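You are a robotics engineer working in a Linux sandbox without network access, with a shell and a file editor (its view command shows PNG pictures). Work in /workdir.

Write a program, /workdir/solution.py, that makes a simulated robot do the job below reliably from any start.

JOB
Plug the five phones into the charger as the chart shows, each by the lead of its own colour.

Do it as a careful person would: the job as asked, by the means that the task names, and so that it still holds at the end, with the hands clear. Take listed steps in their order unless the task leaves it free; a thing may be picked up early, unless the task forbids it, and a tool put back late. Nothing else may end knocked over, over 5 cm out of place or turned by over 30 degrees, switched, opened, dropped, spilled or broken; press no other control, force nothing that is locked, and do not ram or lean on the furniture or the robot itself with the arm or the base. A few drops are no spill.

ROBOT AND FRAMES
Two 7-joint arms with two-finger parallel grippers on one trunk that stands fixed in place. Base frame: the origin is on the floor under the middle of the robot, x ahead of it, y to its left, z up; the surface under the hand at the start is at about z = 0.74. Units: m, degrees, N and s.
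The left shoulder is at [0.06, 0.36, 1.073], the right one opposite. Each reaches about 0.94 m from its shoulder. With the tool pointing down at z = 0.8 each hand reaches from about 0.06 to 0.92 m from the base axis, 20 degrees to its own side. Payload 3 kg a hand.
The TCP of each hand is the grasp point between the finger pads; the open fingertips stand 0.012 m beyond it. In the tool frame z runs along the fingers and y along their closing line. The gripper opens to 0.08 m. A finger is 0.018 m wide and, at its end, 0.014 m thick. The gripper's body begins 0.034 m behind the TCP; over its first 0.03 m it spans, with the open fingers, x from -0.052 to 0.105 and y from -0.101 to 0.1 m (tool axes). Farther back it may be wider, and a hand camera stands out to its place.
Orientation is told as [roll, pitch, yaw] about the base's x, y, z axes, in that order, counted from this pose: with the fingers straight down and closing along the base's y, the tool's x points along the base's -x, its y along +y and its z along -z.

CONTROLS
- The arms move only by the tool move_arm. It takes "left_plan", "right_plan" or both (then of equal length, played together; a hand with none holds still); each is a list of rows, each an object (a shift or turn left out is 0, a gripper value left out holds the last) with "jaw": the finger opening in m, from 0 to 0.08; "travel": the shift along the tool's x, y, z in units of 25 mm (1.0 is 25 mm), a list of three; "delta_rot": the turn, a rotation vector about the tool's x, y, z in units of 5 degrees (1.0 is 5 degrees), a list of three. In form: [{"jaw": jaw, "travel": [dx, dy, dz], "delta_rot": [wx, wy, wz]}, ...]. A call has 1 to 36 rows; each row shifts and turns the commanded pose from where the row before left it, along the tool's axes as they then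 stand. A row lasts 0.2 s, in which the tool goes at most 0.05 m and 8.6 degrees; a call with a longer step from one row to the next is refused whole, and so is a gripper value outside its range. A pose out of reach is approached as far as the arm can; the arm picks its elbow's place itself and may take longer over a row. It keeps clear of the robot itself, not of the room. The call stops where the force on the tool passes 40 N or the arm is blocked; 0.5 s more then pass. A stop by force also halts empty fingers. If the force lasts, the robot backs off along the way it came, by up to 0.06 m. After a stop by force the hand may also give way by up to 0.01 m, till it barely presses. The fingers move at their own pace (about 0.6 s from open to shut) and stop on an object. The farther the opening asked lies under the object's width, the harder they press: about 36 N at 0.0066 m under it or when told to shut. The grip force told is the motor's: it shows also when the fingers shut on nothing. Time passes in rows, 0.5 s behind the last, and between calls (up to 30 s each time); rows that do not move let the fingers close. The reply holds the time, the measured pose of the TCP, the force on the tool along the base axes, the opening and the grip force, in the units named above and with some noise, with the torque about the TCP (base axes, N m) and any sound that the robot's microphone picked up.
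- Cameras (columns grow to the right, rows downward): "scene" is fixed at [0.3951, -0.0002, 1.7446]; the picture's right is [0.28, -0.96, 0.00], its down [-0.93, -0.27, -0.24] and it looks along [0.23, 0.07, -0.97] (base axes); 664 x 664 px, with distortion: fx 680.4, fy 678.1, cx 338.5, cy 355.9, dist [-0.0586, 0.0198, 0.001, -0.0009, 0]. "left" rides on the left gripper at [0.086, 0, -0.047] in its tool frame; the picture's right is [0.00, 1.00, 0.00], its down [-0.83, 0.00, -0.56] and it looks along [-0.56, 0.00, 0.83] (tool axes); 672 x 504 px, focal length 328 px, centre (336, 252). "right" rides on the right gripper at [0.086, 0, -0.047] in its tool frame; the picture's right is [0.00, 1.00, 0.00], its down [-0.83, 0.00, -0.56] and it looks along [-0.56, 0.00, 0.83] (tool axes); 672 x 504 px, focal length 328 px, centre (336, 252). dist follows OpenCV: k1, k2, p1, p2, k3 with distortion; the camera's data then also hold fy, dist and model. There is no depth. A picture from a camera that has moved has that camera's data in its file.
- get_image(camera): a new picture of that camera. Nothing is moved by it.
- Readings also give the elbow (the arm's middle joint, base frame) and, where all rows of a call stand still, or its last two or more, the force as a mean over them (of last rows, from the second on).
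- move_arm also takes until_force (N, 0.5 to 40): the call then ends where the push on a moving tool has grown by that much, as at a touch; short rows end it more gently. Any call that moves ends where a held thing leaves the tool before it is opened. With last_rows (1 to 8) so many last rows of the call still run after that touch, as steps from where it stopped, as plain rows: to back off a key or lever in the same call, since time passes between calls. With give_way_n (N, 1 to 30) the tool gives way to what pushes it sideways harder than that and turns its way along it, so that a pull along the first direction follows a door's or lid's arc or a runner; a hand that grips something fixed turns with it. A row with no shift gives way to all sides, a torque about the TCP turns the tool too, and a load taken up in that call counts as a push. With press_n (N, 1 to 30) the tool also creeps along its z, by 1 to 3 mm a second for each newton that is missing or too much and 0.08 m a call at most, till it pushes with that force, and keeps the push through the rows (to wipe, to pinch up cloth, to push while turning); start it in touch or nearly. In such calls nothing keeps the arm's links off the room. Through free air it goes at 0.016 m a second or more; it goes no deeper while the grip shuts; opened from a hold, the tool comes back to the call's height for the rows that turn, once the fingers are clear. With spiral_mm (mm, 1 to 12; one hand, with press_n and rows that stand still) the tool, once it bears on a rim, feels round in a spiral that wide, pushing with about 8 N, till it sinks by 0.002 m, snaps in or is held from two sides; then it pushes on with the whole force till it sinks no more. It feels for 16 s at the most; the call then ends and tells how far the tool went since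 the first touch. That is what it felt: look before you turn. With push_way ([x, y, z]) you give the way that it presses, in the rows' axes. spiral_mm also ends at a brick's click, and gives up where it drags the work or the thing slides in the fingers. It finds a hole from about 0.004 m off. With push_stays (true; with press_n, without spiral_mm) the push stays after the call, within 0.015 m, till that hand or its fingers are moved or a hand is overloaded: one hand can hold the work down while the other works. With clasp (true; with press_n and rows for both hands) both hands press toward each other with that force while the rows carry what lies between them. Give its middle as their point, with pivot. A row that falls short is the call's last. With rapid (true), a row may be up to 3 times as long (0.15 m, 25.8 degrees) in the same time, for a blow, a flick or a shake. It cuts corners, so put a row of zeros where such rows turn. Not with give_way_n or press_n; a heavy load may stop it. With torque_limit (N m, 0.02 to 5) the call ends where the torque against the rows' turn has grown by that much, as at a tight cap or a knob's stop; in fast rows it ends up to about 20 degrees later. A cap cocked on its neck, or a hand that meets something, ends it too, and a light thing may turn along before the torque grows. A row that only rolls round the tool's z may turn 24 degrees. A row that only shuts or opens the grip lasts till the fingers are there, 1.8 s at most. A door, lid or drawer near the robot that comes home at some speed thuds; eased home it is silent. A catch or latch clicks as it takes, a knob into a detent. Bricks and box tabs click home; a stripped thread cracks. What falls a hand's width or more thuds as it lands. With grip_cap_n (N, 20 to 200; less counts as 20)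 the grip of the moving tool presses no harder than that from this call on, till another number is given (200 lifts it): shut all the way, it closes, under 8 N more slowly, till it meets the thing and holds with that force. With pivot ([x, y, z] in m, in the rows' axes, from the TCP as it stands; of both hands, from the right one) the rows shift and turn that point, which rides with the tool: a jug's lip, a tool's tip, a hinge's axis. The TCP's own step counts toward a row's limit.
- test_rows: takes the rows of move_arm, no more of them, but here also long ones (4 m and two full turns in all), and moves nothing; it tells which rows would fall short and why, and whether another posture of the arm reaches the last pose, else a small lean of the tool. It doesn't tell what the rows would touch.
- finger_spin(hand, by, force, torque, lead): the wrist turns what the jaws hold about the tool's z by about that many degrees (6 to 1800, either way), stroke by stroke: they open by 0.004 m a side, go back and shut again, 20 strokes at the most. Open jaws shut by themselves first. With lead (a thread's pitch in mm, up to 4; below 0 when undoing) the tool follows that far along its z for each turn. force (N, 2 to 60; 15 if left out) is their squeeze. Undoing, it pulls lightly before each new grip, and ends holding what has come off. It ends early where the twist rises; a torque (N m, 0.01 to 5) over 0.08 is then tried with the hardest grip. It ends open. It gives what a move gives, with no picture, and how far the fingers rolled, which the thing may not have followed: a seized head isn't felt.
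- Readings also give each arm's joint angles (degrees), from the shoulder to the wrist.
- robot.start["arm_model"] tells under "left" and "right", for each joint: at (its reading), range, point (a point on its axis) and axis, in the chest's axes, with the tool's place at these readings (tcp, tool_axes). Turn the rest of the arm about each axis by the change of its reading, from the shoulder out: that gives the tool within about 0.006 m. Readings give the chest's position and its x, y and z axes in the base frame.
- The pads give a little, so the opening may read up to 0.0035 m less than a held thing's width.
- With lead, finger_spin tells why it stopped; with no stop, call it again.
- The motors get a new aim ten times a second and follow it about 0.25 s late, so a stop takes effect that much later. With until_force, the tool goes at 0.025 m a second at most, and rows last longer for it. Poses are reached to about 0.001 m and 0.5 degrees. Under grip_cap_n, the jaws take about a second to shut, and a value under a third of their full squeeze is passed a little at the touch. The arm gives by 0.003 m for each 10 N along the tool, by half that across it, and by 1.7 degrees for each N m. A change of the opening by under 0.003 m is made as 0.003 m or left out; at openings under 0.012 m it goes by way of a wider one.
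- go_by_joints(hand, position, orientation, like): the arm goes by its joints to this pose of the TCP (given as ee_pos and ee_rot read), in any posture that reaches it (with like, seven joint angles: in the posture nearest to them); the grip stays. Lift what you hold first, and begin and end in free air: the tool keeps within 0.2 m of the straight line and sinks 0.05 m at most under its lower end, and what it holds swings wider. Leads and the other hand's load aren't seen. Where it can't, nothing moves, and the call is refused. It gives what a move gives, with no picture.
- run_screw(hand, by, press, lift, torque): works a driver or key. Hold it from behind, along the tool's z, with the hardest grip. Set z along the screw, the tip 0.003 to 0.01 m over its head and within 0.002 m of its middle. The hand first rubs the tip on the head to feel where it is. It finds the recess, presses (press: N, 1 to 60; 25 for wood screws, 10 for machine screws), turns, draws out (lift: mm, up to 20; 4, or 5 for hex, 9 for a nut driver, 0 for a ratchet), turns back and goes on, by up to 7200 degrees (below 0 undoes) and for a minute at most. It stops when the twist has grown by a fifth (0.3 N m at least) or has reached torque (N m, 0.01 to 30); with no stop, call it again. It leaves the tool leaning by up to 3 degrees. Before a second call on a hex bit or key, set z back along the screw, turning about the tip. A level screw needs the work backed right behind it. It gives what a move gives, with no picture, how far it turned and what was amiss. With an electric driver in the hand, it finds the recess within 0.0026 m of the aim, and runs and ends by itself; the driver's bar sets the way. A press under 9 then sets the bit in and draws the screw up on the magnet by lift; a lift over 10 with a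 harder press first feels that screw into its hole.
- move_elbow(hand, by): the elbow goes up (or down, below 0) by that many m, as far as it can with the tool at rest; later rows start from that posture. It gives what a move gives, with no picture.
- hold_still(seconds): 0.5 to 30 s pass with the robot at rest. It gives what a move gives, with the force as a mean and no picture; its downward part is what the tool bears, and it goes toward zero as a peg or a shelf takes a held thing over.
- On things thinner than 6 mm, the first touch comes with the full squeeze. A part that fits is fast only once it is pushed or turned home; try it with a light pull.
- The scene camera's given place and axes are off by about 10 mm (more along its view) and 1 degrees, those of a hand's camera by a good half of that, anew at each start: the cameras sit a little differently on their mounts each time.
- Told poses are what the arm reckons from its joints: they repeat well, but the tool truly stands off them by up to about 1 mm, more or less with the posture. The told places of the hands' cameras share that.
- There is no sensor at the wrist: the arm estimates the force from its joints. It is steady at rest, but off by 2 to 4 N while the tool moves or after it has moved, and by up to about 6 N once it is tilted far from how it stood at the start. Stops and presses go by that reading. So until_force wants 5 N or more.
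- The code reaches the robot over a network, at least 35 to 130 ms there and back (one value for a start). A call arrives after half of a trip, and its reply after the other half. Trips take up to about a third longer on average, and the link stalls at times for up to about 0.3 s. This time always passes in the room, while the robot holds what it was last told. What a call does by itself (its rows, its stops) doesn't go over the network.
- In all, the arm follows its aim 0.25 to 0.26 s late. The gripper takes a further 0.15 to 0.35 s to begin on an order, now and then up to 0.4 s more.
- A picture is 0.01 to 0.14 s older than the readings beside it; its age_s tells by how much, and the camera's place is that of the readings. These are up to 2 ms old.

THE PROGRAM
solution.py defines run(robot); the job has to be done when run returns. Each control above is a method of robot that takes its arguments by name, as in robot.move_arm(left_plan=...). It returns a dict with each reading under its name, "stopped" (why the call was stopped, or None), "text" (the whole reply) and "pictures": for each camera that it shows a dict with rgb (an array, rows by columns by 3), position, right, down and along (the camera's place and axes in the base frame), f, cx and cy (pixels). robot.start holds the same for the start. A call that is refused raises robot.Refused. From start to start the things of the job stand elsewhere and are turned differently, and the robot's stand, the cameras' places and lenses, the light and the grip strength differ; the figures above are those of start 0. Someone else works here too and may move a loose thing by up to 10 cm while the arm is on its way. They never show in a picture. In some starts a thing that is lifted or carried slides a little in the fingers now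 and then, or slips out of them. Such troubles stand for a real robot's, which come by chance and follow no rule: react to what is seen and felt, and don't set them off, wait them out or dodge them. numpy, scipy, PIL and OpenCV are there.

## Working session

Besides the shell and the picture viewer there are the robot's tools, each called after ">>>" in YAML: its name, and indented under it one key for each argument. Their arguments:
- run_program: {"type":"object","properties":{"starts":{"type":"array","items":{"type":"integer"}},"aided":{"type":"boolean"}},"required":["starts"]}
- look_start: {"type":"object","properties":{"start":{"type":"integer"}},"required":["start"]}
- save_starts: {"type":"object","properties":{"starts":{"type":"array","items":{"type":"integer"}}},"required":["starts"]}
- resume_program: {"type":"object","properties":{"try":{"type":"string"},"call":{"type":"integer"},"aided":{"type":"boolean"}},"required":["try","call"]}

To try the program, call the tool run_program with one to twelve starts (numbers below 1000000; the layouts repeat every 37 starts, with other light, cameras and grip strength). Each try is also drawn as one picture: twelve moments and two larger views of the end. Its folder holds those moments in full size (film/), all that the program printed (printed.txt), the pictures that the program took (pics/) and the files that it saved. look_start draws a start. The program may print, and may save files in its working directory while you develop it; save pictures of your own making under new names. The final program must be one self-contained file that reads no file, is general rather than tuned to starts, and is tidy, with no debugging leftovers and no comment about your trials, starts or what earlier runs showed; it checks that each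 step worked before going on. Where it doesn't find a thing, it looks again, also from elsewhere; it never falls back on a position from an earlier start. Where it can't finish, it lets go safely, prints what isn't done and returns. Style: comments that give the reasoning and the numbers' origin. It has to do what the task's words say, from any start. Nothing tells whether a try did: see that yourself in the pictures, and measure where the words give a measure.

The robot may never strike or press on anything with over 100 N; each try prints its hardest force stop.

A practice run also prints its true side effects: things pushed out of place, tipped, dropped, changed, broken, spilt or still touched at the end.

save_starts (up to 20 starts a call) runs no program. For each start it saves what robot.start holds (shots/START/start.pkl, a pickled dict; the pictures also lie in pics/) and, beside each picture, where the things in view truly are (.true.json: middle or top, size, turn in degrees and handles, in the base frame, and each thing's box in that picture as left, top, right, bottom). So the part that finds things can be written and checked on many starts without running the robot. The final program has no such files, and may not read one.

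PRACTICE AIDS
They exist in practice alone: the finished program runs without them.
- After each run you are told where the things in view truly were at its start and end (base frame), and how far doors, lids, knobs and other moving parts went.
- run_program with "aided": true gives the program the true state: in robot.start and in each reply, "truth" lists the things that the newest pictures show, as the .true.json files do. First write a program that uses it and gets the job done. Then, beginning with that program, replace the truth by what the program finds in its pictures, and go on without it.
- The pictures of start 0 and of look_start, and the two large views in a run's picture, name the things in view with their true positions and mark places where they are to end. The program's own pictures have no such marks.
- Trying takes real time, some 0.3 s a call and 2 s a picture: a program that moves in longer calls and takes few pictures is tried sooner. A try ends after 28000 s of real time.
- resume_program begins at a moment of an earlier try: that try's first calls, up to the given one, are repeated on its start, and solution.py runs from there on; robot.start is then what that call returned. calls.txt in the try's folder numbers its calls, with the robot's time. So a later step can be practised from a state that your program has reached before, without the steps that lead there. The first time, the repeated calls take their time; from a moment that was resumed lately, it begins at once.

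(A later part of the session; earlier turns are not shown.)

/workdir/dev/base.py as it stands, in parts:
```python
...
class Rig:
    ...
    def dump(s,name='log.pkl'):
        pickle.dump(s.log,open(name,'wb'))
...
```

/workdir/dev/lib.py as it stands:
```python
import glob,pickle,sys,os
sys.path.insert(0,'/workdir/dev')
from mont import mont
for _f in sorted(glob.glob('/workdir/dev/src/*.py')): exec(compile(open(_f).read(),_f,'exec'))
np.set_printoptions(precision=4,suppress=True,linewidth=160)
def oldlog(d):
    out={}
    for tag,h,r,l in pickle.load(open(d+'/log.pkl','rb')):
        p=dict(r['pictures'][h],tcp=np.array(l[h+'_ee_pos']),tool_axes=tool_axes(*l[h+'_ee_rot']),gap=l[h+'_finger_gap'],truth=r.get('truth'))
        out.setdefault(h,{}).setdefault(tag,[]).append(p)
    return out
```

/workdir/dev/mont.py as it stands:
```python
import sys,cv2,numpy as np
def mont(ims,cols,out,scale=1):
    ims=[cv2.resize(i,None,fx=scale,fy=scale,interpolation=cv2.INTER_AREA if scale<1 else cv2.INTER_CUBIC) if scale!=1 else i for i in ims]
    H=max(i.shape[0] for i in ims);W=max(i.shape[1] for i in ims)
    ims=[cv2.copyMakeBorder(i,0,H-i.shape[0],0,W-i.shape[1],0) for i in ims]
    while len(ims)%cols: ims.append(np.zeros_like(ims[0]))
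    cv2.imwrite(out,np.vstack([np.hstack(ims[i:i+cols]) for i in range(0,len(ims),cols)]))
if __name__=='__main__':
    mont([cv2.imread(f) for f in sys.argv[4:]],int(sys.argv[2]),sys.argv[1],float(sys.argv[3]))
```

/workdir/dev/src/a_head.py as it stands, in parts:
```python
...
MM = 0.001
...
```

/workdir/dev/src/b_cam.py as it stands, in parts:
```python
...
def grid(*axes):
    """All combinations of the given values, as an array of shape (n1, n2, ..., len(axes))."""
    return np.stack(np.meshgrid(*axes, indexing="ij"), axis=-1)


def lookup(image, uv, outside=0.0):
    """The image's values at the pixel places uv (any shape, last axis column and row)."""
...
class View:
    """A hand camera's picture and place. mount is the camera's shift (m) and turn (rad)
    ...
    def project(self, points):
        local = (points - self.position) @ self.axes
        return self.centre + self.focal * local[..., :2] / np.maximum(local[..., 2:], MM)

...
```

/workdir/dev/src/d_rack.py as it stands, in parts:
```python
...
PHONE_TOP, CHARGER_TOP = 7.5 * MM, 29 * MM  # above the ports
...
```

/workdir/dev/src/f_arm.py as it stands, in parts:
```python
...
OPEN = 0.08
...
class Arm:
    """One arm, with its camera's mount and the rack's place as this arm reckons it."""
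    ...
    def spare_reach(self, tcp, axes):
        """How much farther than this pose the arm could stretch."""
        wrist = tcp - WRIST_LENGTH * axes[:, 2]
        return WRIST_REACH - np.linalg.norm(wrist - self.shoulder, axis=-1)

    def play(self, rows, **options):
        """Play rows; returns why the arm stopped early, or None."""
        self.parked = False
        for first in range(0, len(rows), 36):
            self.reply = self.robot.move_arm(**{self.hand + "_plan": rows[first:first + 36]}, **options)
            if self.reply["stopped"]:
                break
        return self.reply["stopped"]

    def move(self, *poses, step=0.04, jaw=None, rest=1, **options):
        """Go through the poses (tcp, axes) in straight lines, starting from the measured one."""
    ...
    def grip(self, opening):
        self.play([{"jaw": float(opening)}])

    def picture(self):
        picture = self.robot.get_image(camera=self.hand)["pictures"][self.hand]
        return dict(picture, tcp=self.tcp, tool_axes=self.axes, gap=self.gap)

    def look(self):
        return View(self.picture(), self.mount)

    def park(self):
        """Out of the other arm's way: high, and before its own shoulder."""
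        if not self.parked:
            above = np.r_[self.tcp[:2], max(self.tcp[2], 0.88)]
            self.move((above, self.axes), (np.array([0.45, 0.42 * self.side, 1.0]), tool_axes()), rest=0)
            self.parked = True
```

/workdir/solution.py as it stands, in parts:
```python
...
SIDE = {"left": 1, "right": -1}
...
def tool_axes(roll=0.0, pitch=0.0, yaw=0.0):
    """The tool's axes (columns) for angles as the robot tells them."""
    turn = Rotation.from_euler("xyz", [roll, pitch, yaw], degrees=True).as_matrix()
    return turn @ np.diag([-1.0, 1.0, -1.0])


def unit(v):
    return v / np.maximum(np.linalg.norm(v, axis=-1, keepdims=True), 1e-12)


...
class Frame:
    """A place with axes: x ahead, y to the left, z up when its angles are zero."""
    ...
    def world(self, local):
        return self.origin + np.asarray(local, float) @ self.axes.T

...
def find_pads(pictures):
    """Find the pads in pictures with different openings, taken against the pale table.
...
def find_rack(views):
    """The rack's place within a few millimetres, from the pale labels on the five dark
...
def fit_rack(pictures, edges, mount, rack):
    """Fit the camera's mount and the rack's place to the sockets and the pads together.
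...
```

View /workdir/v/a.png

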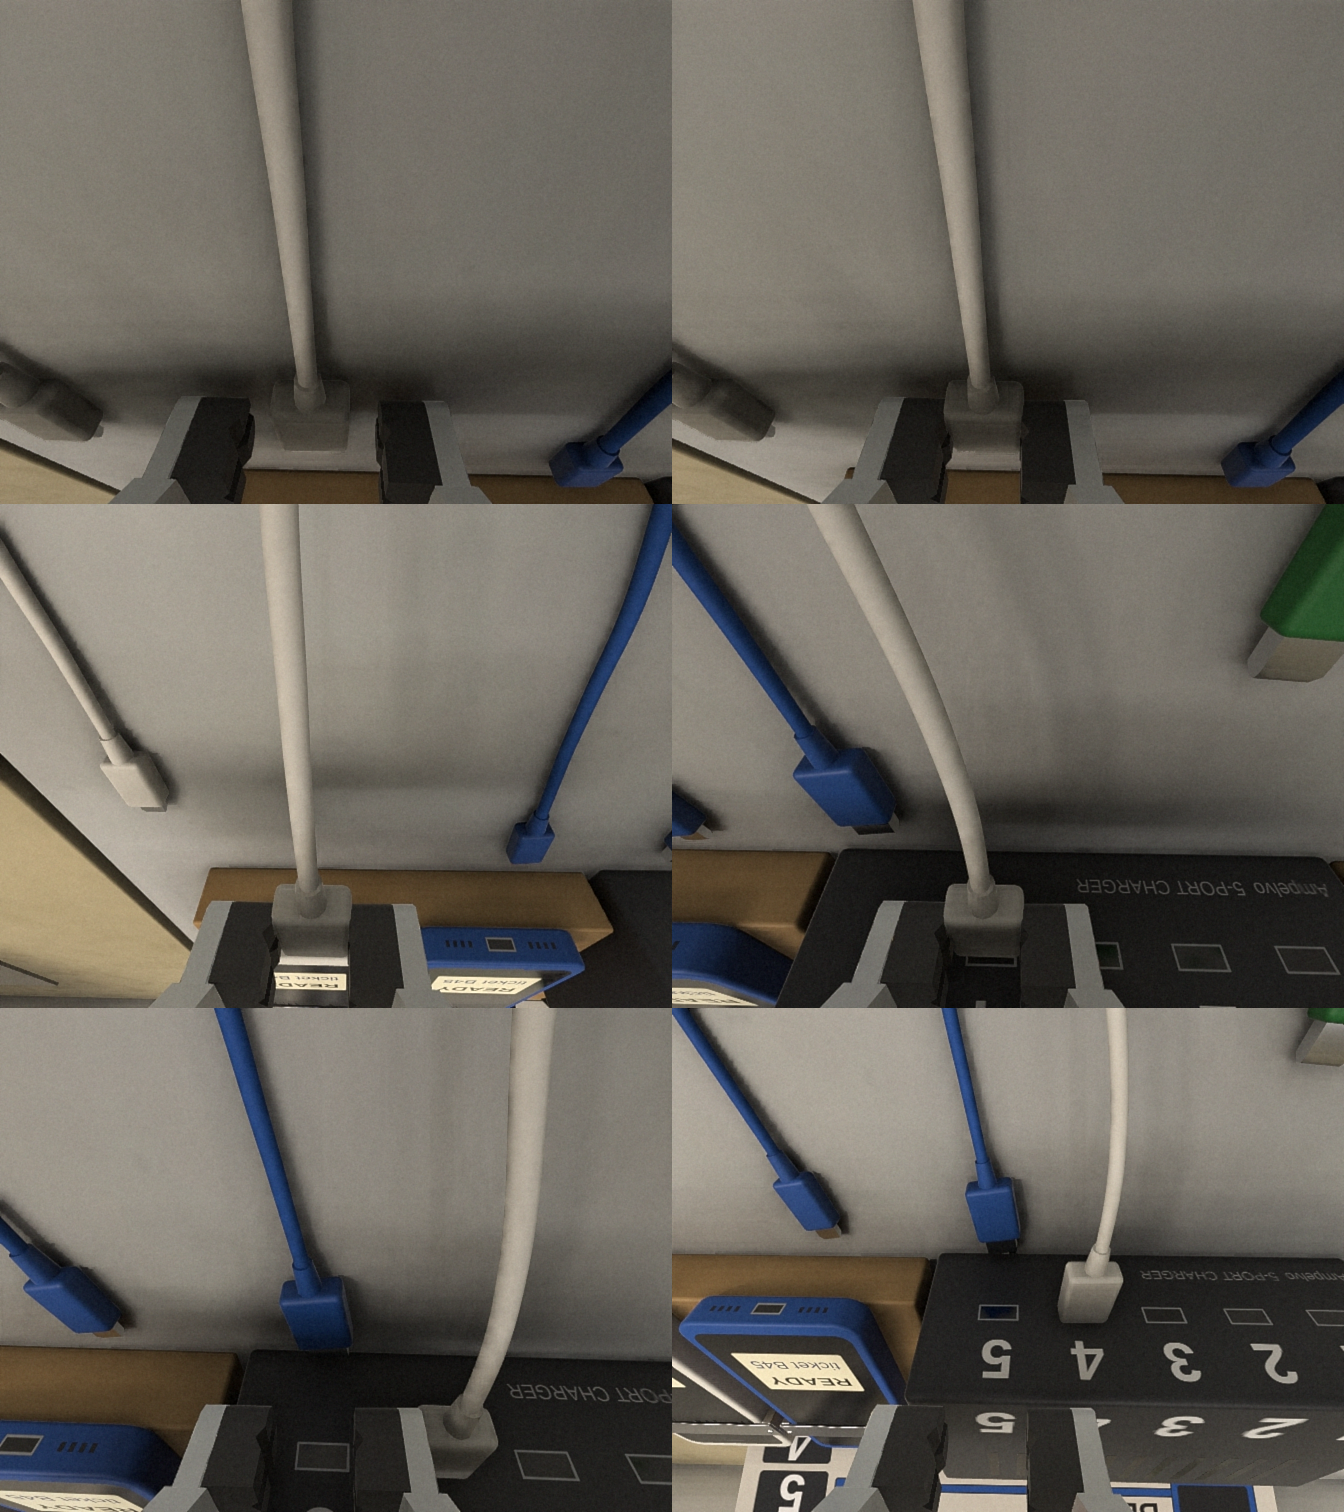

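```bash
cd /workdir; git mv 2>/dev/null; mv dev/src/f_arm.py dev/src/g_arm.py; cat > dev/src/h_setup.py <<'E'

# ---------------------------------------------------------------- getting to know the place

class Unfinished(Exception):
    """The job cannot be carried on; the message says why."""


def calibrate_on_pads(arm):
    """A first mount for the camera, from the pads seen shut and open against the table."""
    for x, y in ((0.46, 0.20), (0.49, 0.10), (0.46, 0.30), (0.52, 0.25)):
        arm.move((np.array([x, y * arm.side, 0.90]), tool_axes(pitch=22)), jaw=0.0, rest=3)
        shut = arm.picture()
        arm.grip(OPEN)
        found = find_pads([shut, arm.picture()])
        if found:
            arm.mount, arm.pad_edges = found
            return
    raise Unfinished(f"the {arm.hand} camera does not show the finger pads")


def locate_rack(arms):
    """Calibrate both cameras roughly and find the rack, from farther poses if need be."""
    for x, y, z in ((0.58, 0.10, 0.99), (0.52, 0.16, 1.05), (0.64, 0.16, 1.05)):
        views = []
        for arm in arms:
            if arm.pad_edges is None:
                calibrate_on_pads(arm)
            arm.move((np.array([x, y * arm.side, z]), tool_axes(pitch=-10)), rest=2)
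            views.append(arm.look())
            arm.park()
        rack = find_rack(views)
        if rack:
            return rack, views
    raise Unfinished("the charger and the phones were not found")


def calibrate_on_rack(arm, rack):
    """Fit mount and rack to near views of the sockets, so that what this arm's camera
    and joints get wrong cancels out when it aims at one."""
    # Places of the TCP in the rack's frame (y toward the arm's own side), and its pitch.
    first = [(-0.10, 0.10, 0.10, -10), (-0.05, 0.23, 0.05, -10), (-0.05, 0.13, 0.05, -10),
             (-0.05, 0.02, 0.05, -10), (-0.10, 0.04, 0.05, -20)]
    more = [(-0.07, 0.06, 0.06, -15), (-0.04, 0.09, 0.07, 0), (-0.07, 0.18, 0.06, -15)]
    pictures = []
    for places in (first, more):
        for x, y, z, pitch in places:
            axes = tool_axes(0, pitch, rack.yaw)
            arm.move((arm.within_reach(rack.world([x, y * arm.side, z]), axes), axes), rest=2)
            pictures.append(arm.picture())
        mount, fitted, agreeing = fit_rack(pictures, arm.pad_edges, arm.mount, rack)
        # Ten unknowns; twelve sightings give twenty-four numbers for them.
        if agreeing >= 12:
            arm.mount, arm.rack = mount, fitted
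            return
    raise Unfinished(f"the {arm.hand} camera does not show the sockets")
E
python3 - <<'E'
p='/workdir/dev/src/g_arm.py'; s=open(p).read()
s=s.replace('''    def play(self, rows''','''    def within_reach(self, tcp, axes):
        """The place for a look, drawn toward the shoulder till the arm reaches it."""
        while self.spare_reach(tcp, axes) < 0.01:
            tcp = tcp + 0.005 * unit((self.shoulder - tcp) * [1, 1, 0])
        return tcp

    def play(self, rows''')
s=s.replace('''        self.play([{"jaw": float(opening)}])
''','''        self.play([{"jaw": float(opening)}, {}, {}])
''')
open(p,'w').write(s)
E
cat > dev/e6.py <<'E'

import pickle,time
def run(robot):
    arms=[Arm(robot,h) for h in SIDE]; out={}
    def pic(a):
        r=robot.get_image(camera=a.hand)
        return dict(r['pictures'][a.hand],tcp=a.tcp,tool_axes=a.axes,gap=a.gap,truth=r['truth'])
    for a in arms: a.park()
    rack,views=locate_rack(arms)
    plugs={}
    for a in arms[::-1]:
        o=out[a.hand]={'coarse':views[arms.index(a)].picture}
        m0=a.mount
        calibrate_on_rack(a,rack); print(a.hand,a.mount.round(4),(a.mount-m0).round(4)[:3],a.rack.origin.round(4),round(a.rack.yaw,2))
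        o['mount']=a.mount; o['rack']=(a.rack.origin,a.rack.yaw)
        R=tool_axes(0,-15,0); a.move((a.within_reach(a.rack.world([-0.02,0.03*a.side,0.27]),R),R),rest=2); o['chart']=pic(a)
        R=tool_axes(0,20,0); a.move((a.within_reach(a.rack.world([-0.125,0.17*a.side,0.18]),R),R),rest=2); o['survey']=pic(a)
        o['near']=[]
        ps=[t for t in o['survey']['truth'] if 'plug' in t['name'] and t['name'] not in plugs]
        ps=[t for t in ps if a.spare_reach(np.array(t['centre']),tool_axes(0,-10,t['yaw']+90))>0.02]
        ps.sort(key=lambda t:('white' not in t['name'],t['tilt']==90,np.random.rand()))
        for t in ps[:4]:
            plugs[t['name']]=1; c=np.array(t['centre']); F=Frame(c,t['yaw']+90)
            R=tool_axes(0,15,F.yaw); a.move((a.within_reach(F.world([0.04,0,0.11]),R),R),rest=2,jaw=0.03); p1=pic(a)
            R=tool_axes(0,-10,F.yaw); a.move((a.within_reach(F.world([-0.005,0,0.09]),R),R),rest=2); p2=pic(a)
            o['near'].append((t,p1,p2))
        a.park()
    pickle.dump(out,open('log.pkl','wb'))
E
cat > dev/mk.sh <<'E'
#!/bin/bash
cd /workdir; cat dev/src/*.py $@ > solution.py; python3 -m py_compile solution.py && wc -l solution.py
E
chmod +x dev/mk.sh; dev/mk.sh dev/e6.py
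```

```text
490 solution.py
```

>>> run_program:
  starts: [2,3,4,5,6,7,8,47,11,12]
  aided: true

```text
start 2: the program ran to its end; ended at 94 s after 78 calls; force stops 0; side effects: none; picture: runs/010_start2/film.png
truly, at the start (base frame, m): red charging lead middle [0.544, 0.215, 0.742]; red small plug middle [0.679, 0.215, 0.744], turned -103.0 degrees; red large plug middle [0.665, 0.153, 0.744], turned -103.0 degrees; yellow charging lead middle [0.494, 0.013, 0.742]; yellow small plug middle [0.629, 0.004, 0.744], turned -107.0 degrees; yellow large plug middle [0.61, -0.057, 0.744], turned -107.0 degrees; green charging lead middle [0.578, 0.038, 0.742]; green small plug middle [0.704, -0.017, 0.744], turned -127.0 degrees; green large plug middle [0.661, -0.065, 0.744], turned -119.0 degrees; blue charging lead middle [0.614, -0.116, 0.742]; blue small plug middle [0.717, -0.201, 0.744], turned -119.0 degrees; blue large plug middle [0.748, -0.145, 0.744], turned -119.0 degrees; white charging lead middle [0.59, -0.338, 0.742]; white small plug middle [0.719, -0.38, 0.744], turned -94.0 degrees; white large plug middle [0.725, -0.316, 0.744], turned -94.0 degrees; phone body middle [0.577, -0.618, 0.748], turned -90.0 degrees
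truly, at the end (base frame, m): red charging lead middle [0.544, 0.215, 0.742]; red small plug middle [0.679, 0.215, 0.744], turned -103.0 degrees; red large plug middle [0.665, 0.153, 0.744], turned -103.0 degrees; yellow charging lead middle [0.494, 0.013, 0.742]; yellow small plug middle [0.629, 0.004, 0.744], turned -107.0 degrees; yellow large plug middle [0.61, -0.057, 0.744], turned -107.0 degrees; green charging lead middle [0.578, 0.038, 0.742]; green small plug middle [0.704, -0.017, 0.744], turned -127.0 degrees; green large plug middle [0.661, -0.065, 0.744], turned -119.0 degrees; blue charging lead middle [0.614, -0.116, 0.742]; blue small plug middle [0.717, -0.201, 0.744], turned -119.0 degrees; blue large plug middle [0.748, -0.145, 0.744], turned -119.0 degrees; white charging lead middle [0.59, -0.338, 0.742]; white small plug middle [0.719, -0.38, 0.744], turned -94.0 degrees; white large plug middle [0.725, -0.316, 0.744], turned -94.0 degrees; brown box right front ear middle [0.563, 0.532, 0.741], turned to -0.0 degrees (shut 90.0, open 0.0)
truly, parts that move: brown box right front ear turns from 90 (shut) to 0 (open) degrees: -0 at the start, -0 to -0 on the way, -0 at the end
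right [-0.0052 -0.0008  0.0122  0.0042 -0.0003  0.0046] [ 0.0002  0.0002 -0.0003] [ 0.7844 -0.1061  0.7736] -0.03
left [-0.0023  0.0041  0.0025  0.002   0.0044  0.0105] [ 0.0002  0.0001 -0.0005] [ 0.7832 -0.1065  0.7739] -0.12

start 3: the program ran to its end; ended at 94 s after 78 calls; force stops 0; side effects: none; picture: runs/010_start3/film.png
truly, at the start (base frame, m): red charging lead middle [0.483, 0.321, 0.742]; red small plug middle [0.617, 0.301, 0.744], turned -112.0 degrees; red large plug middle [0.594, 0.242, 0.744], turned -112.0 degrees; yellow charging lead middle [0.456, 0.147, 0.742]; yellow small plug middle [0.582, 0.199, 0.744], turned -81.0 degrees; yellow large plug middle [0.592, 0.136, 0.744], turned -81.0 degrees; green charging lead middle [0.523, 0.052, 0.742]; green small plug middle [0.658, 0.049, 0.744], turned -105.0 degrees; green large plug middle [0.642, -0.013, 0.744], turned -105.0 degrees; blue charging lead middle [0.454, -0.114, 0.742]; blue small plug middle [0.588, -0.101, 0.744], turned -71.0 degrees; blue large plug middle [0.567, -0.041, 0.744], turned -71.0 degrees; white charging lead middle [0.533, -0.203, 0.742]; white small plug middle [0.656, -0.262, 0.744], turned -102.0 degrees; white large plug middle [0.669, -0.199, 0.744], turned -102.0 degrees; boxed battery middle [0.599, 0.51, 0.748], turned -90.0 degrees
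truly, at the end (base frame, m): red charging lead middle [0.483, 0.321, 0.742]; red small plug middle [0.617, 0.301, 0.744], turned -112.0 degrees; red large plug middle [0.594, 0.242, 0.744], turned -112.0 degrees; yellow charging lead middle [0.456, 0.147, 0.742]; yellow small plug middle [0.582, 0.199, 0.744], turned -81.0 degrees; yellow large plug middle [0.592, 0.136, 0.744], turned -81.0 degrees; green charging lead middle [0.523, 0.052, 0.742]; green small plug middle [0.658, 0.049, 0.744], turned -105.0 degrees; green large plug middle [0.642, -0.013, 0.744], turned -105.0 degrees; blue charging lead middle [0.454, -0.114, 0.742]; blue small plug middle [0.588, -0.101, 0.744], turned -71.0 degrees; blue large plug middle [0.567, -0.041, 0.744], turned -71.0 degrees; white charging lead middle [0.533, -0.203, 0.742]; white small plug middle [0.656, -0.262, 0.744], turned -102.0 degrees; white large plug middle [0.669, -0.199, 0.744], turned -102.0 degrees; phone body middle [0.477, -0.518, 0.748], turned -90.0 degrees
right [-0.0087 -0.0015 -0.0057 -0.      0.0034  0.0019] [-0.0004  0.0001  0.0003] [ 0.6847 -0.0061  0.7727] -0.16
left [-0.0022  0.0033  0.0019 -0.0002 -0.0046 -0.001 ] [ 0.0003  0.0003 -0.0003] [ 0.6832 -0.0054  0.7735] -0.02

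start 4: the program ran to its end; ended at 101 s after 78 calls; force stops 0; side effects: none; picture: runs/010_start4/film.png
truly, at the start (base frame, m): red charging lead middle [0.531, 0.045, 0.743]; red small plug middle [0.625, 0.153, 0.744], turned -57.0 degrees; red large plug middle [0.654, 0.087, 0.745], turned -50.0 degrees; yellow charging lead middle [0.607, 0.107, 0.742]; yellow small plug middle [0.74, 0.084, 0.744], turned -115.0 degrees; yellow large plug middle [0.715, 0.025, 0.744], turned -113.0 degrees; green charging lead middle [0.636, -0.112, 0.743]; green small plug middle [0.74, -0.023, 0.744], turned -67.0 degrees; green large plug middle [0.765, -0.082, 0.744], turned -67.0 degrees; blue charging lead middle [0.553, -0.167, 0.743]; blue small plug middle [0.687, -0.182, 0.744], turned -86.0 degrees; blue large plug middle [0.681, -0.121, 0.744], turned -83.0 degrees; white charging lead middle [0.628, -0.233, 0.743]; white small plug middle [0.718, -0.337, 0.744], turned -126.0 degrees; white large plug middle [0.753, -0.284, 0.744], turned -125.0 degrees; boxed battery middle [0.699, 0.36, 0.748], turned -90.0 degrees
truly, at the end (base frame, m): red charging lead middle [0.531, 0.045, 0.743]; red small plug middle [0.625, 0.153, 0.744], turned -57.0 degrees; red large plug middle [0.654, 0.087, 0.745], turned -50.0 degrees; yellow charging lead middle [0.607, 0.107, 0.742]; yellow small plug middle [0.74, 0.084, 0.744], turned -115.0 degrees; yellow large plug middle [0.715, 0.025, 0.744], turned -113.0 degrees; green charging lead middle [0.636, -0.112, 0.743]; green small plug middle [0.74, -0.023, 0.744], turned -67.0 degrees; green large plug middle [0.765, -0.082, 0.744], turned -67.0 degrees; blue charging lead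 middle [0.553, -0.167, 0.743]; blue small plug middle [0.687, -0.182, 0.744], turned -86.0 degrees; blue large plug middle [0.681, -0.121, 0.744], turned -83.0 degrees; white charging lead middle [0.628, -0.233, 0.743]; white small plug middle [0.718, -0.337, 0.744], turned -126.0 degrees; white large plug middle [0.753, -0.284, 0.744], turned -125.0 degrees; brown box right front ear middle [0.563, 0.482, 0.741], turned to -0.0 degrees (shut 90.0, open 0.0)
truly, parts that move: brown box right front ear turns from 90 (shut) to 0 (open) degrees: -0 at the start, -0 to -0 on the way, -0 at the end
right [ 0.0068 -0.0006  0.001   0.012   0.0007  0.0106] [ 0.0005  0.0014 -0.    ] [ 0.7841 -0.1557  0.7734] -0.12
left [-0.0085 -0.0023  0.005  -0.     -0.0006  0.0064] [ 0.0005  0.0002 -0.0003] [ 0.7841 -0.1555  0.7743] 0.1

start 5: the program ran to its end; ended at 93 s after 78 calls; force stops 0; side effects: none; picture: runs/010_start5/film.png
truly, at the start (base frame, m): red charging lead middle [0.486, 0.059, 0.741]; red small plug middle [0.608, 0.117, 0.744], turned -78.0 degrees; red large plug middle [0.622, 0.055, 0.744], turned -78.0 degrees; yellow charging lead middle [0.625, 0.019, 0.743]; yellow small plug middle [0.739, 0.087, 0.744], turned -71.0 degrees; yellow large plug middle [0.76, 0.027, 0.744], turned -71.0 degrees; green charging lead middle [0.604, -0.107, 0.743]; green small plug middle [0.715, -0.028, 0.744], turned -68.0 degrees; green large plug middle [0.737, -0.089, 0.744], turned -68.0 degrees; blue charging lead middle [0.615, -0.186, 0.743]; blue small plug middle [0.751, -0.205, 0.744], turned -85.0 degrees; blue large plug middle [0.741, -0.143, 0.744], turned -81.0 degrees; white charging lead middle [0.496, -0.224,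 0.742]; white small plug middle [0.628, -0.249, 0.744], turned -87.0 degrees; white large plug middle [0.628, -0.185, 0.745], turned -86.0 degrees; phone body middle [0.577, -0.618, 0.748], turned -90.0 degrees
truly, at the end (base frame, m): red charging lead middle [0.486, 0.059, 0.741]; red small plug middle [0.608, 0.117, 0.744], turned -78.0 degrees; red large plug middle [0.622, 0.055, 0.744], turned -78.0 degrees; yellow charging lead middle [0.625, 0.019, 0.743]; yellow small plug middle [0.739, 0.087, 0.744], turned -71.0 degrees; yellow large plug middle [0.76, 0.027, 0.744], turned -71.0 degrees; green charging lead middle [0.604, -0.107, 0.743]; green small plug middle [0.715, -0.028, 0.744], turned -68.0 degrees; green large plug middle [0.737, -0.089, 0.744], turned -68.0 degrees; blue charging lead middle [0.615, -0.186, 0.743]; blue small plug middle [0.751, -0.205, 0.744], turned -85.0 degrees; blue large plug middle [0.741, -0.143, 0.744], turned -81.0 degrees; white charging lead middle [0.496, -0.224, 0.742]; white small plug middle [0.628, -0.249, 0.744], turned -87.0 degrees; white large plug middle [0.628, -0.185, 0.745], turned -86.0 degrees; phone body middle [0.577, -0.618, 0.748], turned -90.0 degrees
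truly, parts that move: brown box right side turns from 90 (shut) to 0 (open) degrees: 0 at the start, 0 to 0 on the way, 0 at the end; brown box right lid wing turns from 90 (shut) to 0 (open) degrees: 0 at the start, 0 to 0 on the way, 0 at the end
right [-0.0008  0.0005  0.0014 -0.0069 -0.0112  0.0058] [ 0.0012 -0.0005  0.0006] [ 0.7841 -0.1058  0.773 ] -0.01
left [ 0.0041  0.0009  0.0063  0.0038 -0.0012  0.0022] [0.0001 0.0005 0.    ] [ 0.782  -0.1061  0.7727] -0.21

start 6: the program ran to its end; ended at 102 s after 78 calls; force stops 0; side effects: none; picture: runs/010_start6/film.png
truly, at the start (base frame, m): red charging lead middle [0.543, 0.397, 0.742]; red small plug middle [0.674, 0.363, 0.744], turned -118.0 degrees; red large plug middle [0.644, 0.307, 0.744], turned -118.0 degrees; yellow charging lead middle [0.624, 0.25, 0.742]; yellow small plug middle [0.752, 0.294, 0.744], turned -85.0 degrees; yellow large plug middle [0.759, 0.23, 0.744], turned -85.0 degrees; green charging lead middle [0.566, 0.158, 0.742]; green small plug middle [0.697, 0.124, 0.744], turned -118.0 degrees; green large plug middle [0.667, 0.068, 0.744], turned -118.0 degrees; blue charging lead middle [0.581, -0.017, 0.742]; blue small plug middle [0.689, -0.1, 0.744], turned -114.0 degrees; blue large plug middle [0.715, -0.041, 0.744], turned -114.0 degrees; white charging lead middle [0.572, -0.201, 0.742]; white small plug middle [0.707, -0.219, 0.744], turned -84.0 degrees; white large plug middle [0.7, -0.155, 0.744], turned -84.0 degrees; phone screen middle [0.669, -0.468, 0.751], turned -90.0 degrees
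truly, at the end (base frame, m): red charging lead middle [0.543, 0.397, 0.742]; red small plug middle [0.674, 0.363, 0.744], turned -118.0 degrees; red large plug middle [0.644, 0.307, 0.744], turned -118.0 degrees; yellow charging lead middle [0.624, 0.25, 0.742]; yellow small plug middle [0.752, 0.294, 0.744], turned -85.0 degrees; yellow large plug middle [0.759, 0.23, 0.744], turned -85.0 degrees; green charging lead middle [0.566, 0.158, 0.742]; green small plug middle [0.697, 0.124, 0.744], turned -118.0 degrees; green large plug middle [0.667, 0.068, 0.744], turned -118.0 degrees; blue charging lead middle [0.581, -0.017, 0.742]; blue small plug middle [0.689, -0.1, 0.744], turned -114.0 degrees; blue large plug middle [0.715, -0.041, 0.744], turned -114.0 degrees; white charging lead middle [0.572, -0.201, 0.742]; white small plug middle [0.707, -0.219, 0.744], turned -84.0 degrees; white large plug middle [0.7, -0.155, 0.744], turned -84.0 degrees; phone body middle [0.577, -0.468, 0.748], turned -90.0 degrees
right [ 0.0009 -0.0012  0.0013  0.0004  0.005   0.0034] [-0.0001  0.0001 -0.0002] [0.7836 0.044  0.7736] 0.05
left [ 0.      0.001  -0.0079 -0.0041 -0.0004 -0.0017] [ 0.     -0.0002  0.0007] [0.7846 0.0444 0.7737] 0.08

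start 7: the program ran to its end; ended at 94 s after 78 calls; force stops 0; side effects: none; picture: runs/010_start7/film.png
truly, at the start (base frame, m): red charging lead middle [0.549, 0.193, 0.742]; red small plug middle [0.683, 0.174, 0.744], turned -112.0 degrees; red large plug middle [0.66, 0.115, 0.744], turned -112.0 degrees; yellow charging lead middle [0.484, 0.044, 0.742]; yellow small plug middle [0.62, 0.041, 0.744], turned -105.0 degrees; yellow large plug middle [0.604, -0.021, 0.744], turned -105.0 degrees; green charging lead middle [0.533, -0.203, 0.743]; green small plug middle [0.629, -0.102, 0.744], turned -58.0 degrees; green large plug middle [0.656, -0.159, 0.744], turned -58.0 degrees; blue charging lead middle [0.545, -0.28, 0.743]; blue small plug middle [0.678, -0.27, 0.744], turned -77.0 degrees; blue large plug middle [0.662, -0.208, 0.744], turned -70.0 degrees; white charging lead middle [0.542, -0.41, 0.742]; white small plug middle [0.673, -0.373, 0.744], turned -61.0 degrees; white large plug middle [0.642, -0.317, 0.744], turned -61.0 degrees; boxed battery middle [0.649, 0.36, 0.748], turned -90.0 degrees
truly, at the end (base frame, m): red charging lead middle [0.549, 0.193, 0.742]; red small plug middle [0.683, 0.174, 0.744], turned -112.0 degrees; red large plug middle [0.66, 0.115, 0.744], turned -112.0 degrees; yellow charging lead middle [0.484, 0.044, 0.742]; yellow small plug middle [0.62, 0.041, 0.744], turned -105.0 degrees; yellow large plug middle [0.604, -0.021, 0.744], turned -105.0 degrees; green charging lead middle [0.533, -0.203, 0.743]; green small plug middle [0.629, -0.102, 0.744], turned -58.0 degrees; green large plug middle [0.656, -0.159, 0.744], turned -58.0 degrees; blue charging lead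 middle [0.545, -0.28, 0.743]; blue small plug middle [0.678, -0.27, 0.744], turned -77.0 degrees; blue large plug middle [0.662, -0.208, 0.744], turned -70.0 degrees; white charging lead middle [0.542, -0.41, 0.742]; white small plug middle [0.673, -0.373, 0.744], turned -61.0 degrees; white large plug middle [0.642, -0.317, 0.744], turned -61.0 degrees; brown box right front ear middle [0.513, 0.482, 0.741], turned to -0.0 degrees (shut 90.0, open 0.0)
truly, parts that move: brown box right side turns from 90 (shut) to 0 (open) degrees: 0 at the start, 0 to 0 on the way, 0 at the end; brown box inner wall turns from 90 (shut) to 0 (open) degrees: -0 at the start, -0 to -0 on the way, -0 at the end; brown box right front ear turns from 90 (shut) to 0 (open) degrees: -0 at the start, -0 to -0 on the way, -0 at the end
right [-0.0007 -0.0003  0.0122  0.0107  0.003  -0.0009] [-0.0004  0.0009 -0.0002] [ 0.7333 -0.1555  0.7738] 0.03
left [ 0.0006 -0.004  -0.0043  0.0056  0.0053  0.0001] [-0.0004  0.0008 -0.0001] [ 0.734  -0.156   0.7728] 0.04

start 8: the program ran to its end; ended at 93 s after 78 calls; force stops 0; side effects: none; picture: runs/010_start8/film.png
truly, at the start (base frame, m): red charging lead middle [0.526, 0.362, 0.742]; red small plug middle [0.659, 0.388, 0.744], turned -92.0 degrees; red large plug middle [0.656, 0.324, 0.744], turned -92.0 degrees; yellow charging lead middle [0.518, 0.197, 0.742]; yellow small plug middle [0.645, 0.243, 0.744], turned -84.0 degrees; yellow large plug middle [0.653, 0.18, 0.744], turned -84.0 degrees; green charging lead middle [0.626, 0.062, 0.743]; green small plug middle [0.73, 0.148, 0.744], turned -64.0 degrees; green large plug middle [0.758, 0.091, 0.744], turned -64.0 degrees; blue charging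 lead middle [0.63, -0.027, 0.743]; blue small plug middle [0.755, -0.081, 0.744], turned -100.0 degrees; blue large plug middle [0.765, -0.017, 0.744], turned -98.0 degrees; white charging lead middle [0.512, -0.09, 0.743]; white small plug middle [0.647, -0.105, 0.744], turned -83.0 degrees; white large plug middle [0.638, -0.04, 0.745], turned -82.0 degrees
truly, at the end (base frame, m): red charging lead middle [0.526, 0.362, 0.742]; red small plug middle [0.659, 0.388, 0.744], turned -92.0 degrees; red large plug middle [0.656, 0.324, 0.744], turned -92.0 degrees; yellow charging lead middle [0.518, 0.197, 0.742]; yellow small plug middle [0.645, 0.243, 0.744], turned -84.0 degrees; yellow large plug middle [0.653, 0.18, 0.744], turned -84.0 degrees; green charging lead middle [0.626, 0.062, 0.743]; green small plug middle [0.73, 0.148, 0.744], turned -64.0 degrees; green large plug middle [0.758, 0.091, 0.744], turned -64.0 degrees; blue charging lead middle [0.63, -0.027, 0.743]; blue small plug middle [0.755, -0.081, 0.744], turned -100.0 degrees; blue large plug middle [0.765, -0.017, 0.744], turned -98.0 degrees; white charging lead middle [0.512, -0.09, 0.743]; white small plug middle [0.647, -0.105, 0.744], turned -83.0 degrees; white large plug middle [0.638, -0.04, 0.745], turned -82.0 degrees; phone body middle [0.577, -0.468, 0.748], turned -90.0 degrees
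right [ 0.0049 -0.0038 -0.0022 -0.0059 -0.0047  0.0051] [ 0.0009 -0.0003  0.0008] [0.7846 0.044  0.7741] -0.18
left [-0.0036 -0.001  -0.0016  0.0064  0.0021  0.0048] [0.0001 0.0008 0.0003] [0.784  0.0443 0.7736] -0.03

start 47: the program ran to its end; ended at 97 s after 78 calls; force stops 0; side effects: none; picture: runs/010_start47/film.png
truly, at the start (base frame, m): red charging lead middle [0.526, 0.146, 0.742]; red small plug middle [0.649, 0.204, 0.744], turned -78.0 degrees; red large plug middle [0.662, 0.141, 0.744], turned -78.0 degrees; yellow charging lead middle [0.446, -0.045, 0.742]; yellow small plug middle [0.581, -0.037, 0.744], turned -100.0 degrees; yellow large plug middle [0.57, -0.1, 0.744], turned -100.0 degrees; green charging lead middle [0.491, -0.146, 0.742]; green small plug middle [0.628, -0.107, 0.744], turned -83.0 degrees; green large plug middle [0.617, -0.166, 0.744], turned -88.0 degrees; blue charging lead middle [0.558, -0.193, 0.745]; blue small plug middle [0.626, -0.089, 0.75], turned -26.0 degrees; blue large plug middle [0.693, -0.186, 0.744], turned -88.0 degrees; white charging lead middle [0.585, -0.292, 0.743]; white small plug middle [0.678, -0.391, 0.744], turned -123.0 degrees; white large plug middle [0.713, -0.337, 0.744], turned -121.0 degrees; boxed battery middle [0.649, 0.36, 0.748], turned -90.0 degrees
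truly, at the end (base frame, m): red charging lead middle [0.526, 0.146, 0.742]; red small plug middle [0.649, 0.204, 0.744], turned -78.0 degrees; red large plug middle [0.662, 0.141, 0.744], turned -78.0 degrees; yellow charging lead middle [0.446, -0.045, 0.742]; yellow small plug middle [0.581, -0.037, 0.744], turned -100.0 degrees; yellow large plug middle [0.57, -0.1, 0.744], turned -100.0 degrees; green charging lead middle [0.491, -0.146, 0.742]; green small plug middle [0.628, -0.107, 0.744], turned -83.0 degrees; green large plug middle [0.617, -0.166, 0.744], turned -88.0 degrees; blue charging lead middle [0.558, -0.193, 0.745]; blue small plug middle [0.626, -0.089, 0.75], turned -26.0 degrees; blue large plug middle [0.693, -0.186, 0.744], turned -88.0 degrees; white charging lead middle [0.585, -0.292, 0.743]; white small plug middle [0.678, -0.391, 0.744], turned -123.0 degrees; white large plug middle [0.713, -0.337, 0.744], turned -121.0 degrees; boxed battery middle [0.649, 0.36, 0.748], turned -90.0 degrees
truly, parts that move: brown box right front ear turns from 90 (shut) to 0 (open) degrees: -0 at the start, -0 to -0 on the way, -0 at the end
right [-0.0014 -0.0024 -0.0096  0.0081 -0.0008 -0.0032] [ 0.0001  0.0006 -0.0006] [ 0.7346 -0.1559  0.7734] 0.11
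left [-0.0028 -0.0023 -0.0064 -0.0063 -0.002  -0.0006] [ 0.0002 -0.0005  0.0007] [ 0.7338 -0.1561  0.7737] 0.08

start 11: the program ran to its end; ended at 93 s after 78 calls; force stops 0; side effects: none; picture: runs/010_start11/film.png
truly, at the start (base frame, m): red charging lead middle [0.477, 0.213, 0.743]; red small plug middle [0.612, 0.211, 0.744], turned -105.0 degrees; red large plug middle [0.596, 0.149, 0.745], turned -105.0 degrees; yellow charging lead middle [0.585, 0.146, 0.742]; yellow small plug middle [0.721, 0.143, 0.744], turned -105.0 degrees; yellow large plug middle [0.705, 0.081, 0.744], turned -105.0 degrees; green charging lead middle [0.544, -0.011, 0.742]; green small plug middle [0.677, 0.01, 0.744], turned -95.0 degrees; green large plug middle [0.672, -0.054, 0.744], turned -95.0 degrees; blue charging lead middle [0.595, -0.147, 0.742]; blue small plug middle [0.683, -0.25, 0.744], turned -126.0 degrees; blue large plug middle [0.721, -0.198, 0.744], turned -126.0 degrees; white charging lead middle [0.543, -0.39, 0.742]; white small plug middle [0.675, -0.358, 0.744], turned -63.0 degrees; white large plug middle [0.646, -0.301, 0.744], turned -63.0 degrees; boxed battery middle [0.649, 0.41, 0.748], turned -90.0 degrees
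truly, at the end (base frame, m): red charging lead middle [0.477, 0.213, 0.743]; yellow charging lead middle [0.585, 0.146, 0.742]; yellow small plug middle [0.721, 0.143, 0.744], turned -105.0 degrees; yellow large plug middle [0.705, 0.081, 0.744], turned -105.0 degrees; green charging lead middle [0.544, -0.011, 0.742]; green small plug middle [0.677, 0.01, 0.744], turned -95.0 degrees; green large plug middle [0.672, -0.054, 0.744], turned -95.0 degrees; blue charging lead middle [0.595, -0.147, 0.742]; blue small plug middle [0.683, -0.25, 0.744], turned -126.0 degrees; blue large plug middle [0.721, -0.198, 0.744], turned -126.0 degrees; white charging lead middle [0.543, -0.39, 0.742]; white small plug middle [0.675, -0.358, 0.744], turned -63.0 degrees; white large plug middle [0.646, -0.301, 0.744], turned -63.0 degrees; phone body middle [0.527, -0.618, 0.748], turned -90.0 degrees; phone screen middle [0.619, -0.618, 0.751], turned -90.0 degrees; grey parts mat middle [0.619, -0.618, 0.745], turned -90.0 degrees
truly, parts that move: brown box right front ear turns from 90 (shut) to 0 (open) degrees: -0 at the start, -0 to -0 on the way, -0 at the end
right [ 0.0087  0.0028  0.0058 -0.0081  0.0156 -0.0007] [-0.0013 -0.0002  0.0006] [ 0.7333 -0.106   0.7728] 0.1
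left [-0.0091 -0.0033  0.0085  0.0015  0.0071 -0.0022] [-0.0008  0.0004 -0.0001] [ 0.7337 -0.1051  0.7737] -0.04

start 12: the program ran to its end; ended at 94 s after 78 calls; force stops 0; side effects: none; picture: runs/010_start12/film.png
truly, at the start (base frame, m): red charging lead middle [0.485, 0.252, 0.742]; red small plug middle [0.594, 0.333, 0.744], turned -67.0 degrees; red large plug middle [0.619, 0.274, 0.744], turned -67.0 degrees; yellow charging lead middle [0.482, 0.1, 0.742]; yellow small plug middle [0.601, 0.164, 0.744], turned -76.0 degrees; yellow large plug middle [0.617, 0.102, 0.744], turned -76.0 degrees; green charging lead middle [0.527, -0.005, 0.742]; green small plug middle [0.651, 0.048, 0.744], turned -80.0 degrees; green large plug middle [0.662, -0.015, 0.744], turned -80.0 degrees; blue charging lead middle [0.501, -0.118, 0.742]; blue small plug middle [0.637, -0.123, 0.744], turned -78.0 degrees; blue large plug middle [0.623, -0.06, 0.744], turned -78.0 degrees; white charging lead middle [0.418, -0.153, 0.741]; white small plug middle [0.555, -0.166, 0.744], turned -82.0 degrees; white large plug middle [0.543, -0.103, 0.744], turned -80.0 degrees; phone screen middle [0.619, -0.518, 0.751], turned -90.0 degrees
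truly, at the end (base frame, m): red charging lead middle [0.485, 0.252, 0.742]; red small plug middle [0.594, 0.333, 0.744], turned -67.0 degrees; red large plug middle [0.619, 0.274, 0.744], turned -67.0 degrees; yellow charging lead middle [0.482, 0.1, 0.742]; yellow small plug middle [0.601, 0.164, 0.744], turned -76.0 degrees; yellow large plug middle [0.617, 0.102, 0.744], turned -76.0 degrees; green charging lead middle [0.527, -0.005, 0.742]; green small plug middle [0.651, 0.048, 0.744], turned -80.0 degrees; green large plug middle [0.662, -0.015, 0.744], turned -80.0 degrees; blue charging lead middle [0.501, -0.118, 0.742]; blue small plug middle [0.637, -0.123, 0.744], turned -78.0 degrees; blue large plug middle [0.623, -0.06, 0.744], turned -78.0 degrees; white charging lead middle [0.418, -0.153, 0.741]; white small plug middle [0.555, -0.166, 0.744], turned -82.0 degrees; white large plug middle [0.543, -0.103, 0.744], turned -80.0 degrees; phone body middle [0.527, -0.518, 0.748], turned -90.0 degrees
right [ 0.0008 -0.0026  0.0015 -0.0116  0.0068 -0.0028] [-0.0007 -0.0006  0.0007] [ 0.7337 -0.0055  0.7738] -0.02
left [ 0.0017  0.0041 -0.0003 -0.0041 -0.0002 -0.0013] [-0.0003 -0.0002  0.0002] [ 0.7334 -0.0057  0.7736] -0.03
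```

```bash
cd /workdir; cat >> dev/lib.py <<'E'
def load10():
    out={}
    for d in sorted(glob.glob('/workdir/runs/010_*')):
        out[int(d.split('start')[1])]=pickle.load(open(d+'/log.pkl','rb'))
    return out
E
python3 - <<'E'
exec(open('dev/lib.py').read())
D=load10()
mont([D[s][h]['survey']['rgb'][...,::-1] for s in (2,4,7,8,47,11) for h in ('right','left')],4,'v/a.png',0.62)
mont([D[s][h]['chart']['rgb'][...,::-1] for s in (2,3,7) for h in ('right','left')],3,'v/b.png',0.7)
E
```

```text
(no output)
```

View /workdir/v/a.png

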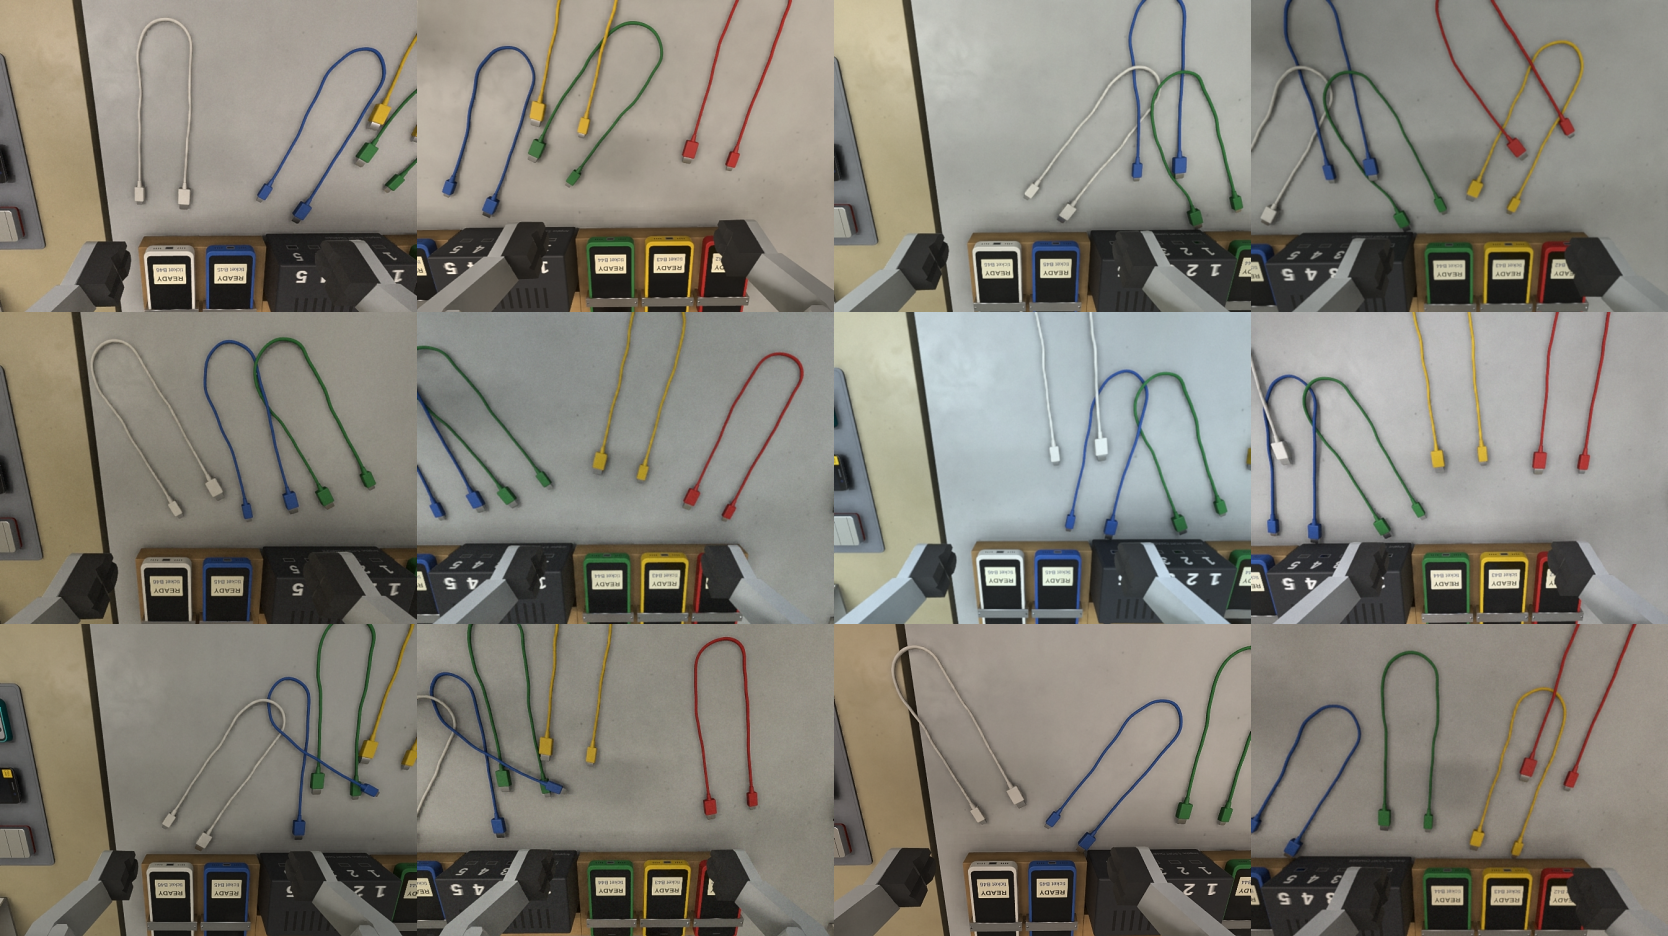

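View /workdir/v/b.png

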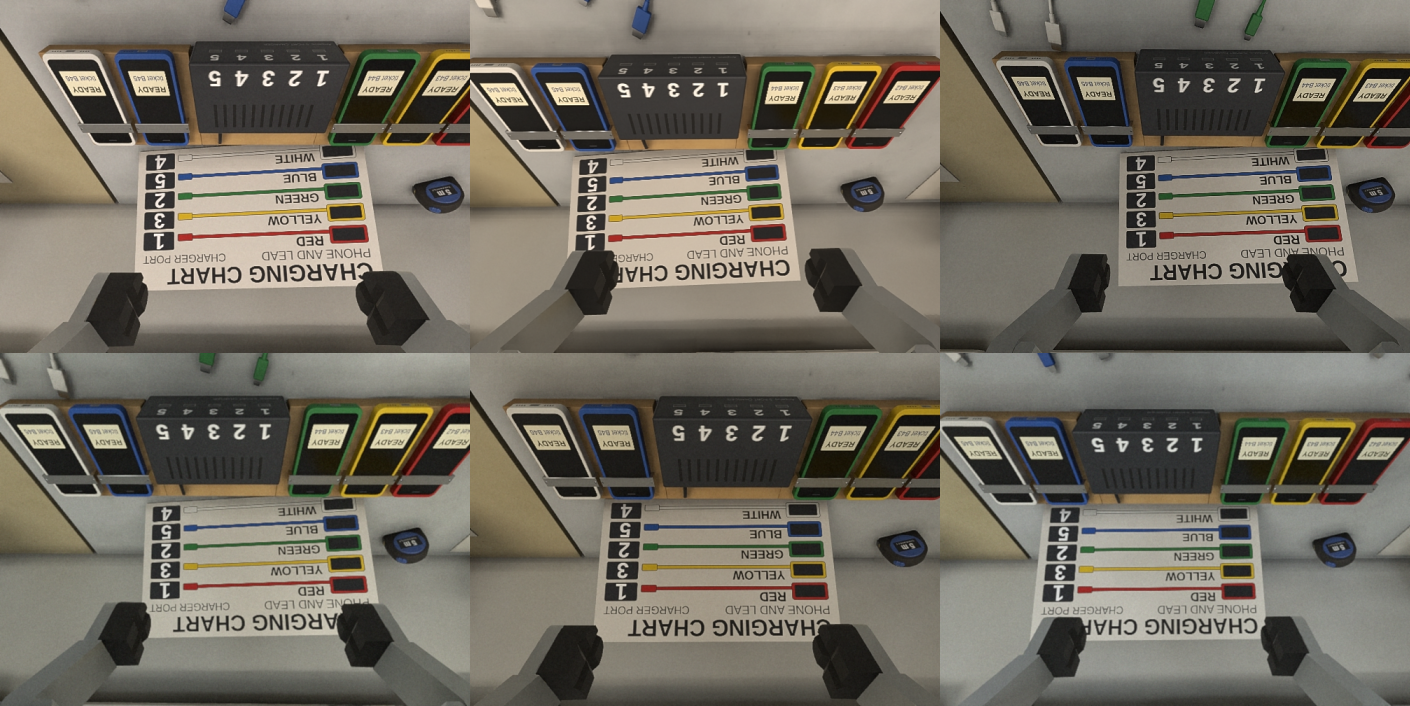

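```bash
cd /workdir; python3 - <<'E'
exec(open('dev/lib.py').read())
D=load10(); ims=[]
for s,h in ((2,'right'),(3,'left'),(7,'left')):
    o=D[s][h]; v=View(o['chart'],o['mount']); rack=Frame(*o['rack'])
    top=rack.world(grid(np.arange(0.16,-0.01,-MM/2),np.arange(0.2,-0.2,-MM/2),[CHARGER_TOP])[:,:,0])
    F=Frame(rack.world([0.25,0,0.073]),rack.yaw,-65)
    ch=F.world(grid(np.arange(0.12,-0.13,-MM/2),np.arange(0.2,-0.2,-MM/2),[0.])[:,:,0])
    ims.append(np.vstack([lookup(v.rgb,v.project(ch)),lookup(v.rgb,v.project(top))])[...,::-1])
    print([t for t in o['chart']['truth'] if 'chart' in t['name']])
mont(ims,3,'v/a.png',0.7)
E
```

```text
[]
[]
[{'name': 'charging chart', 'centre': [0.98, -0.167, 0.847], 'size': [0.4, 0.158, 0.213], 'yaw': -89.0, 'tilt': 0, 'foot_top_z': [0.74, 0.953]}]
```

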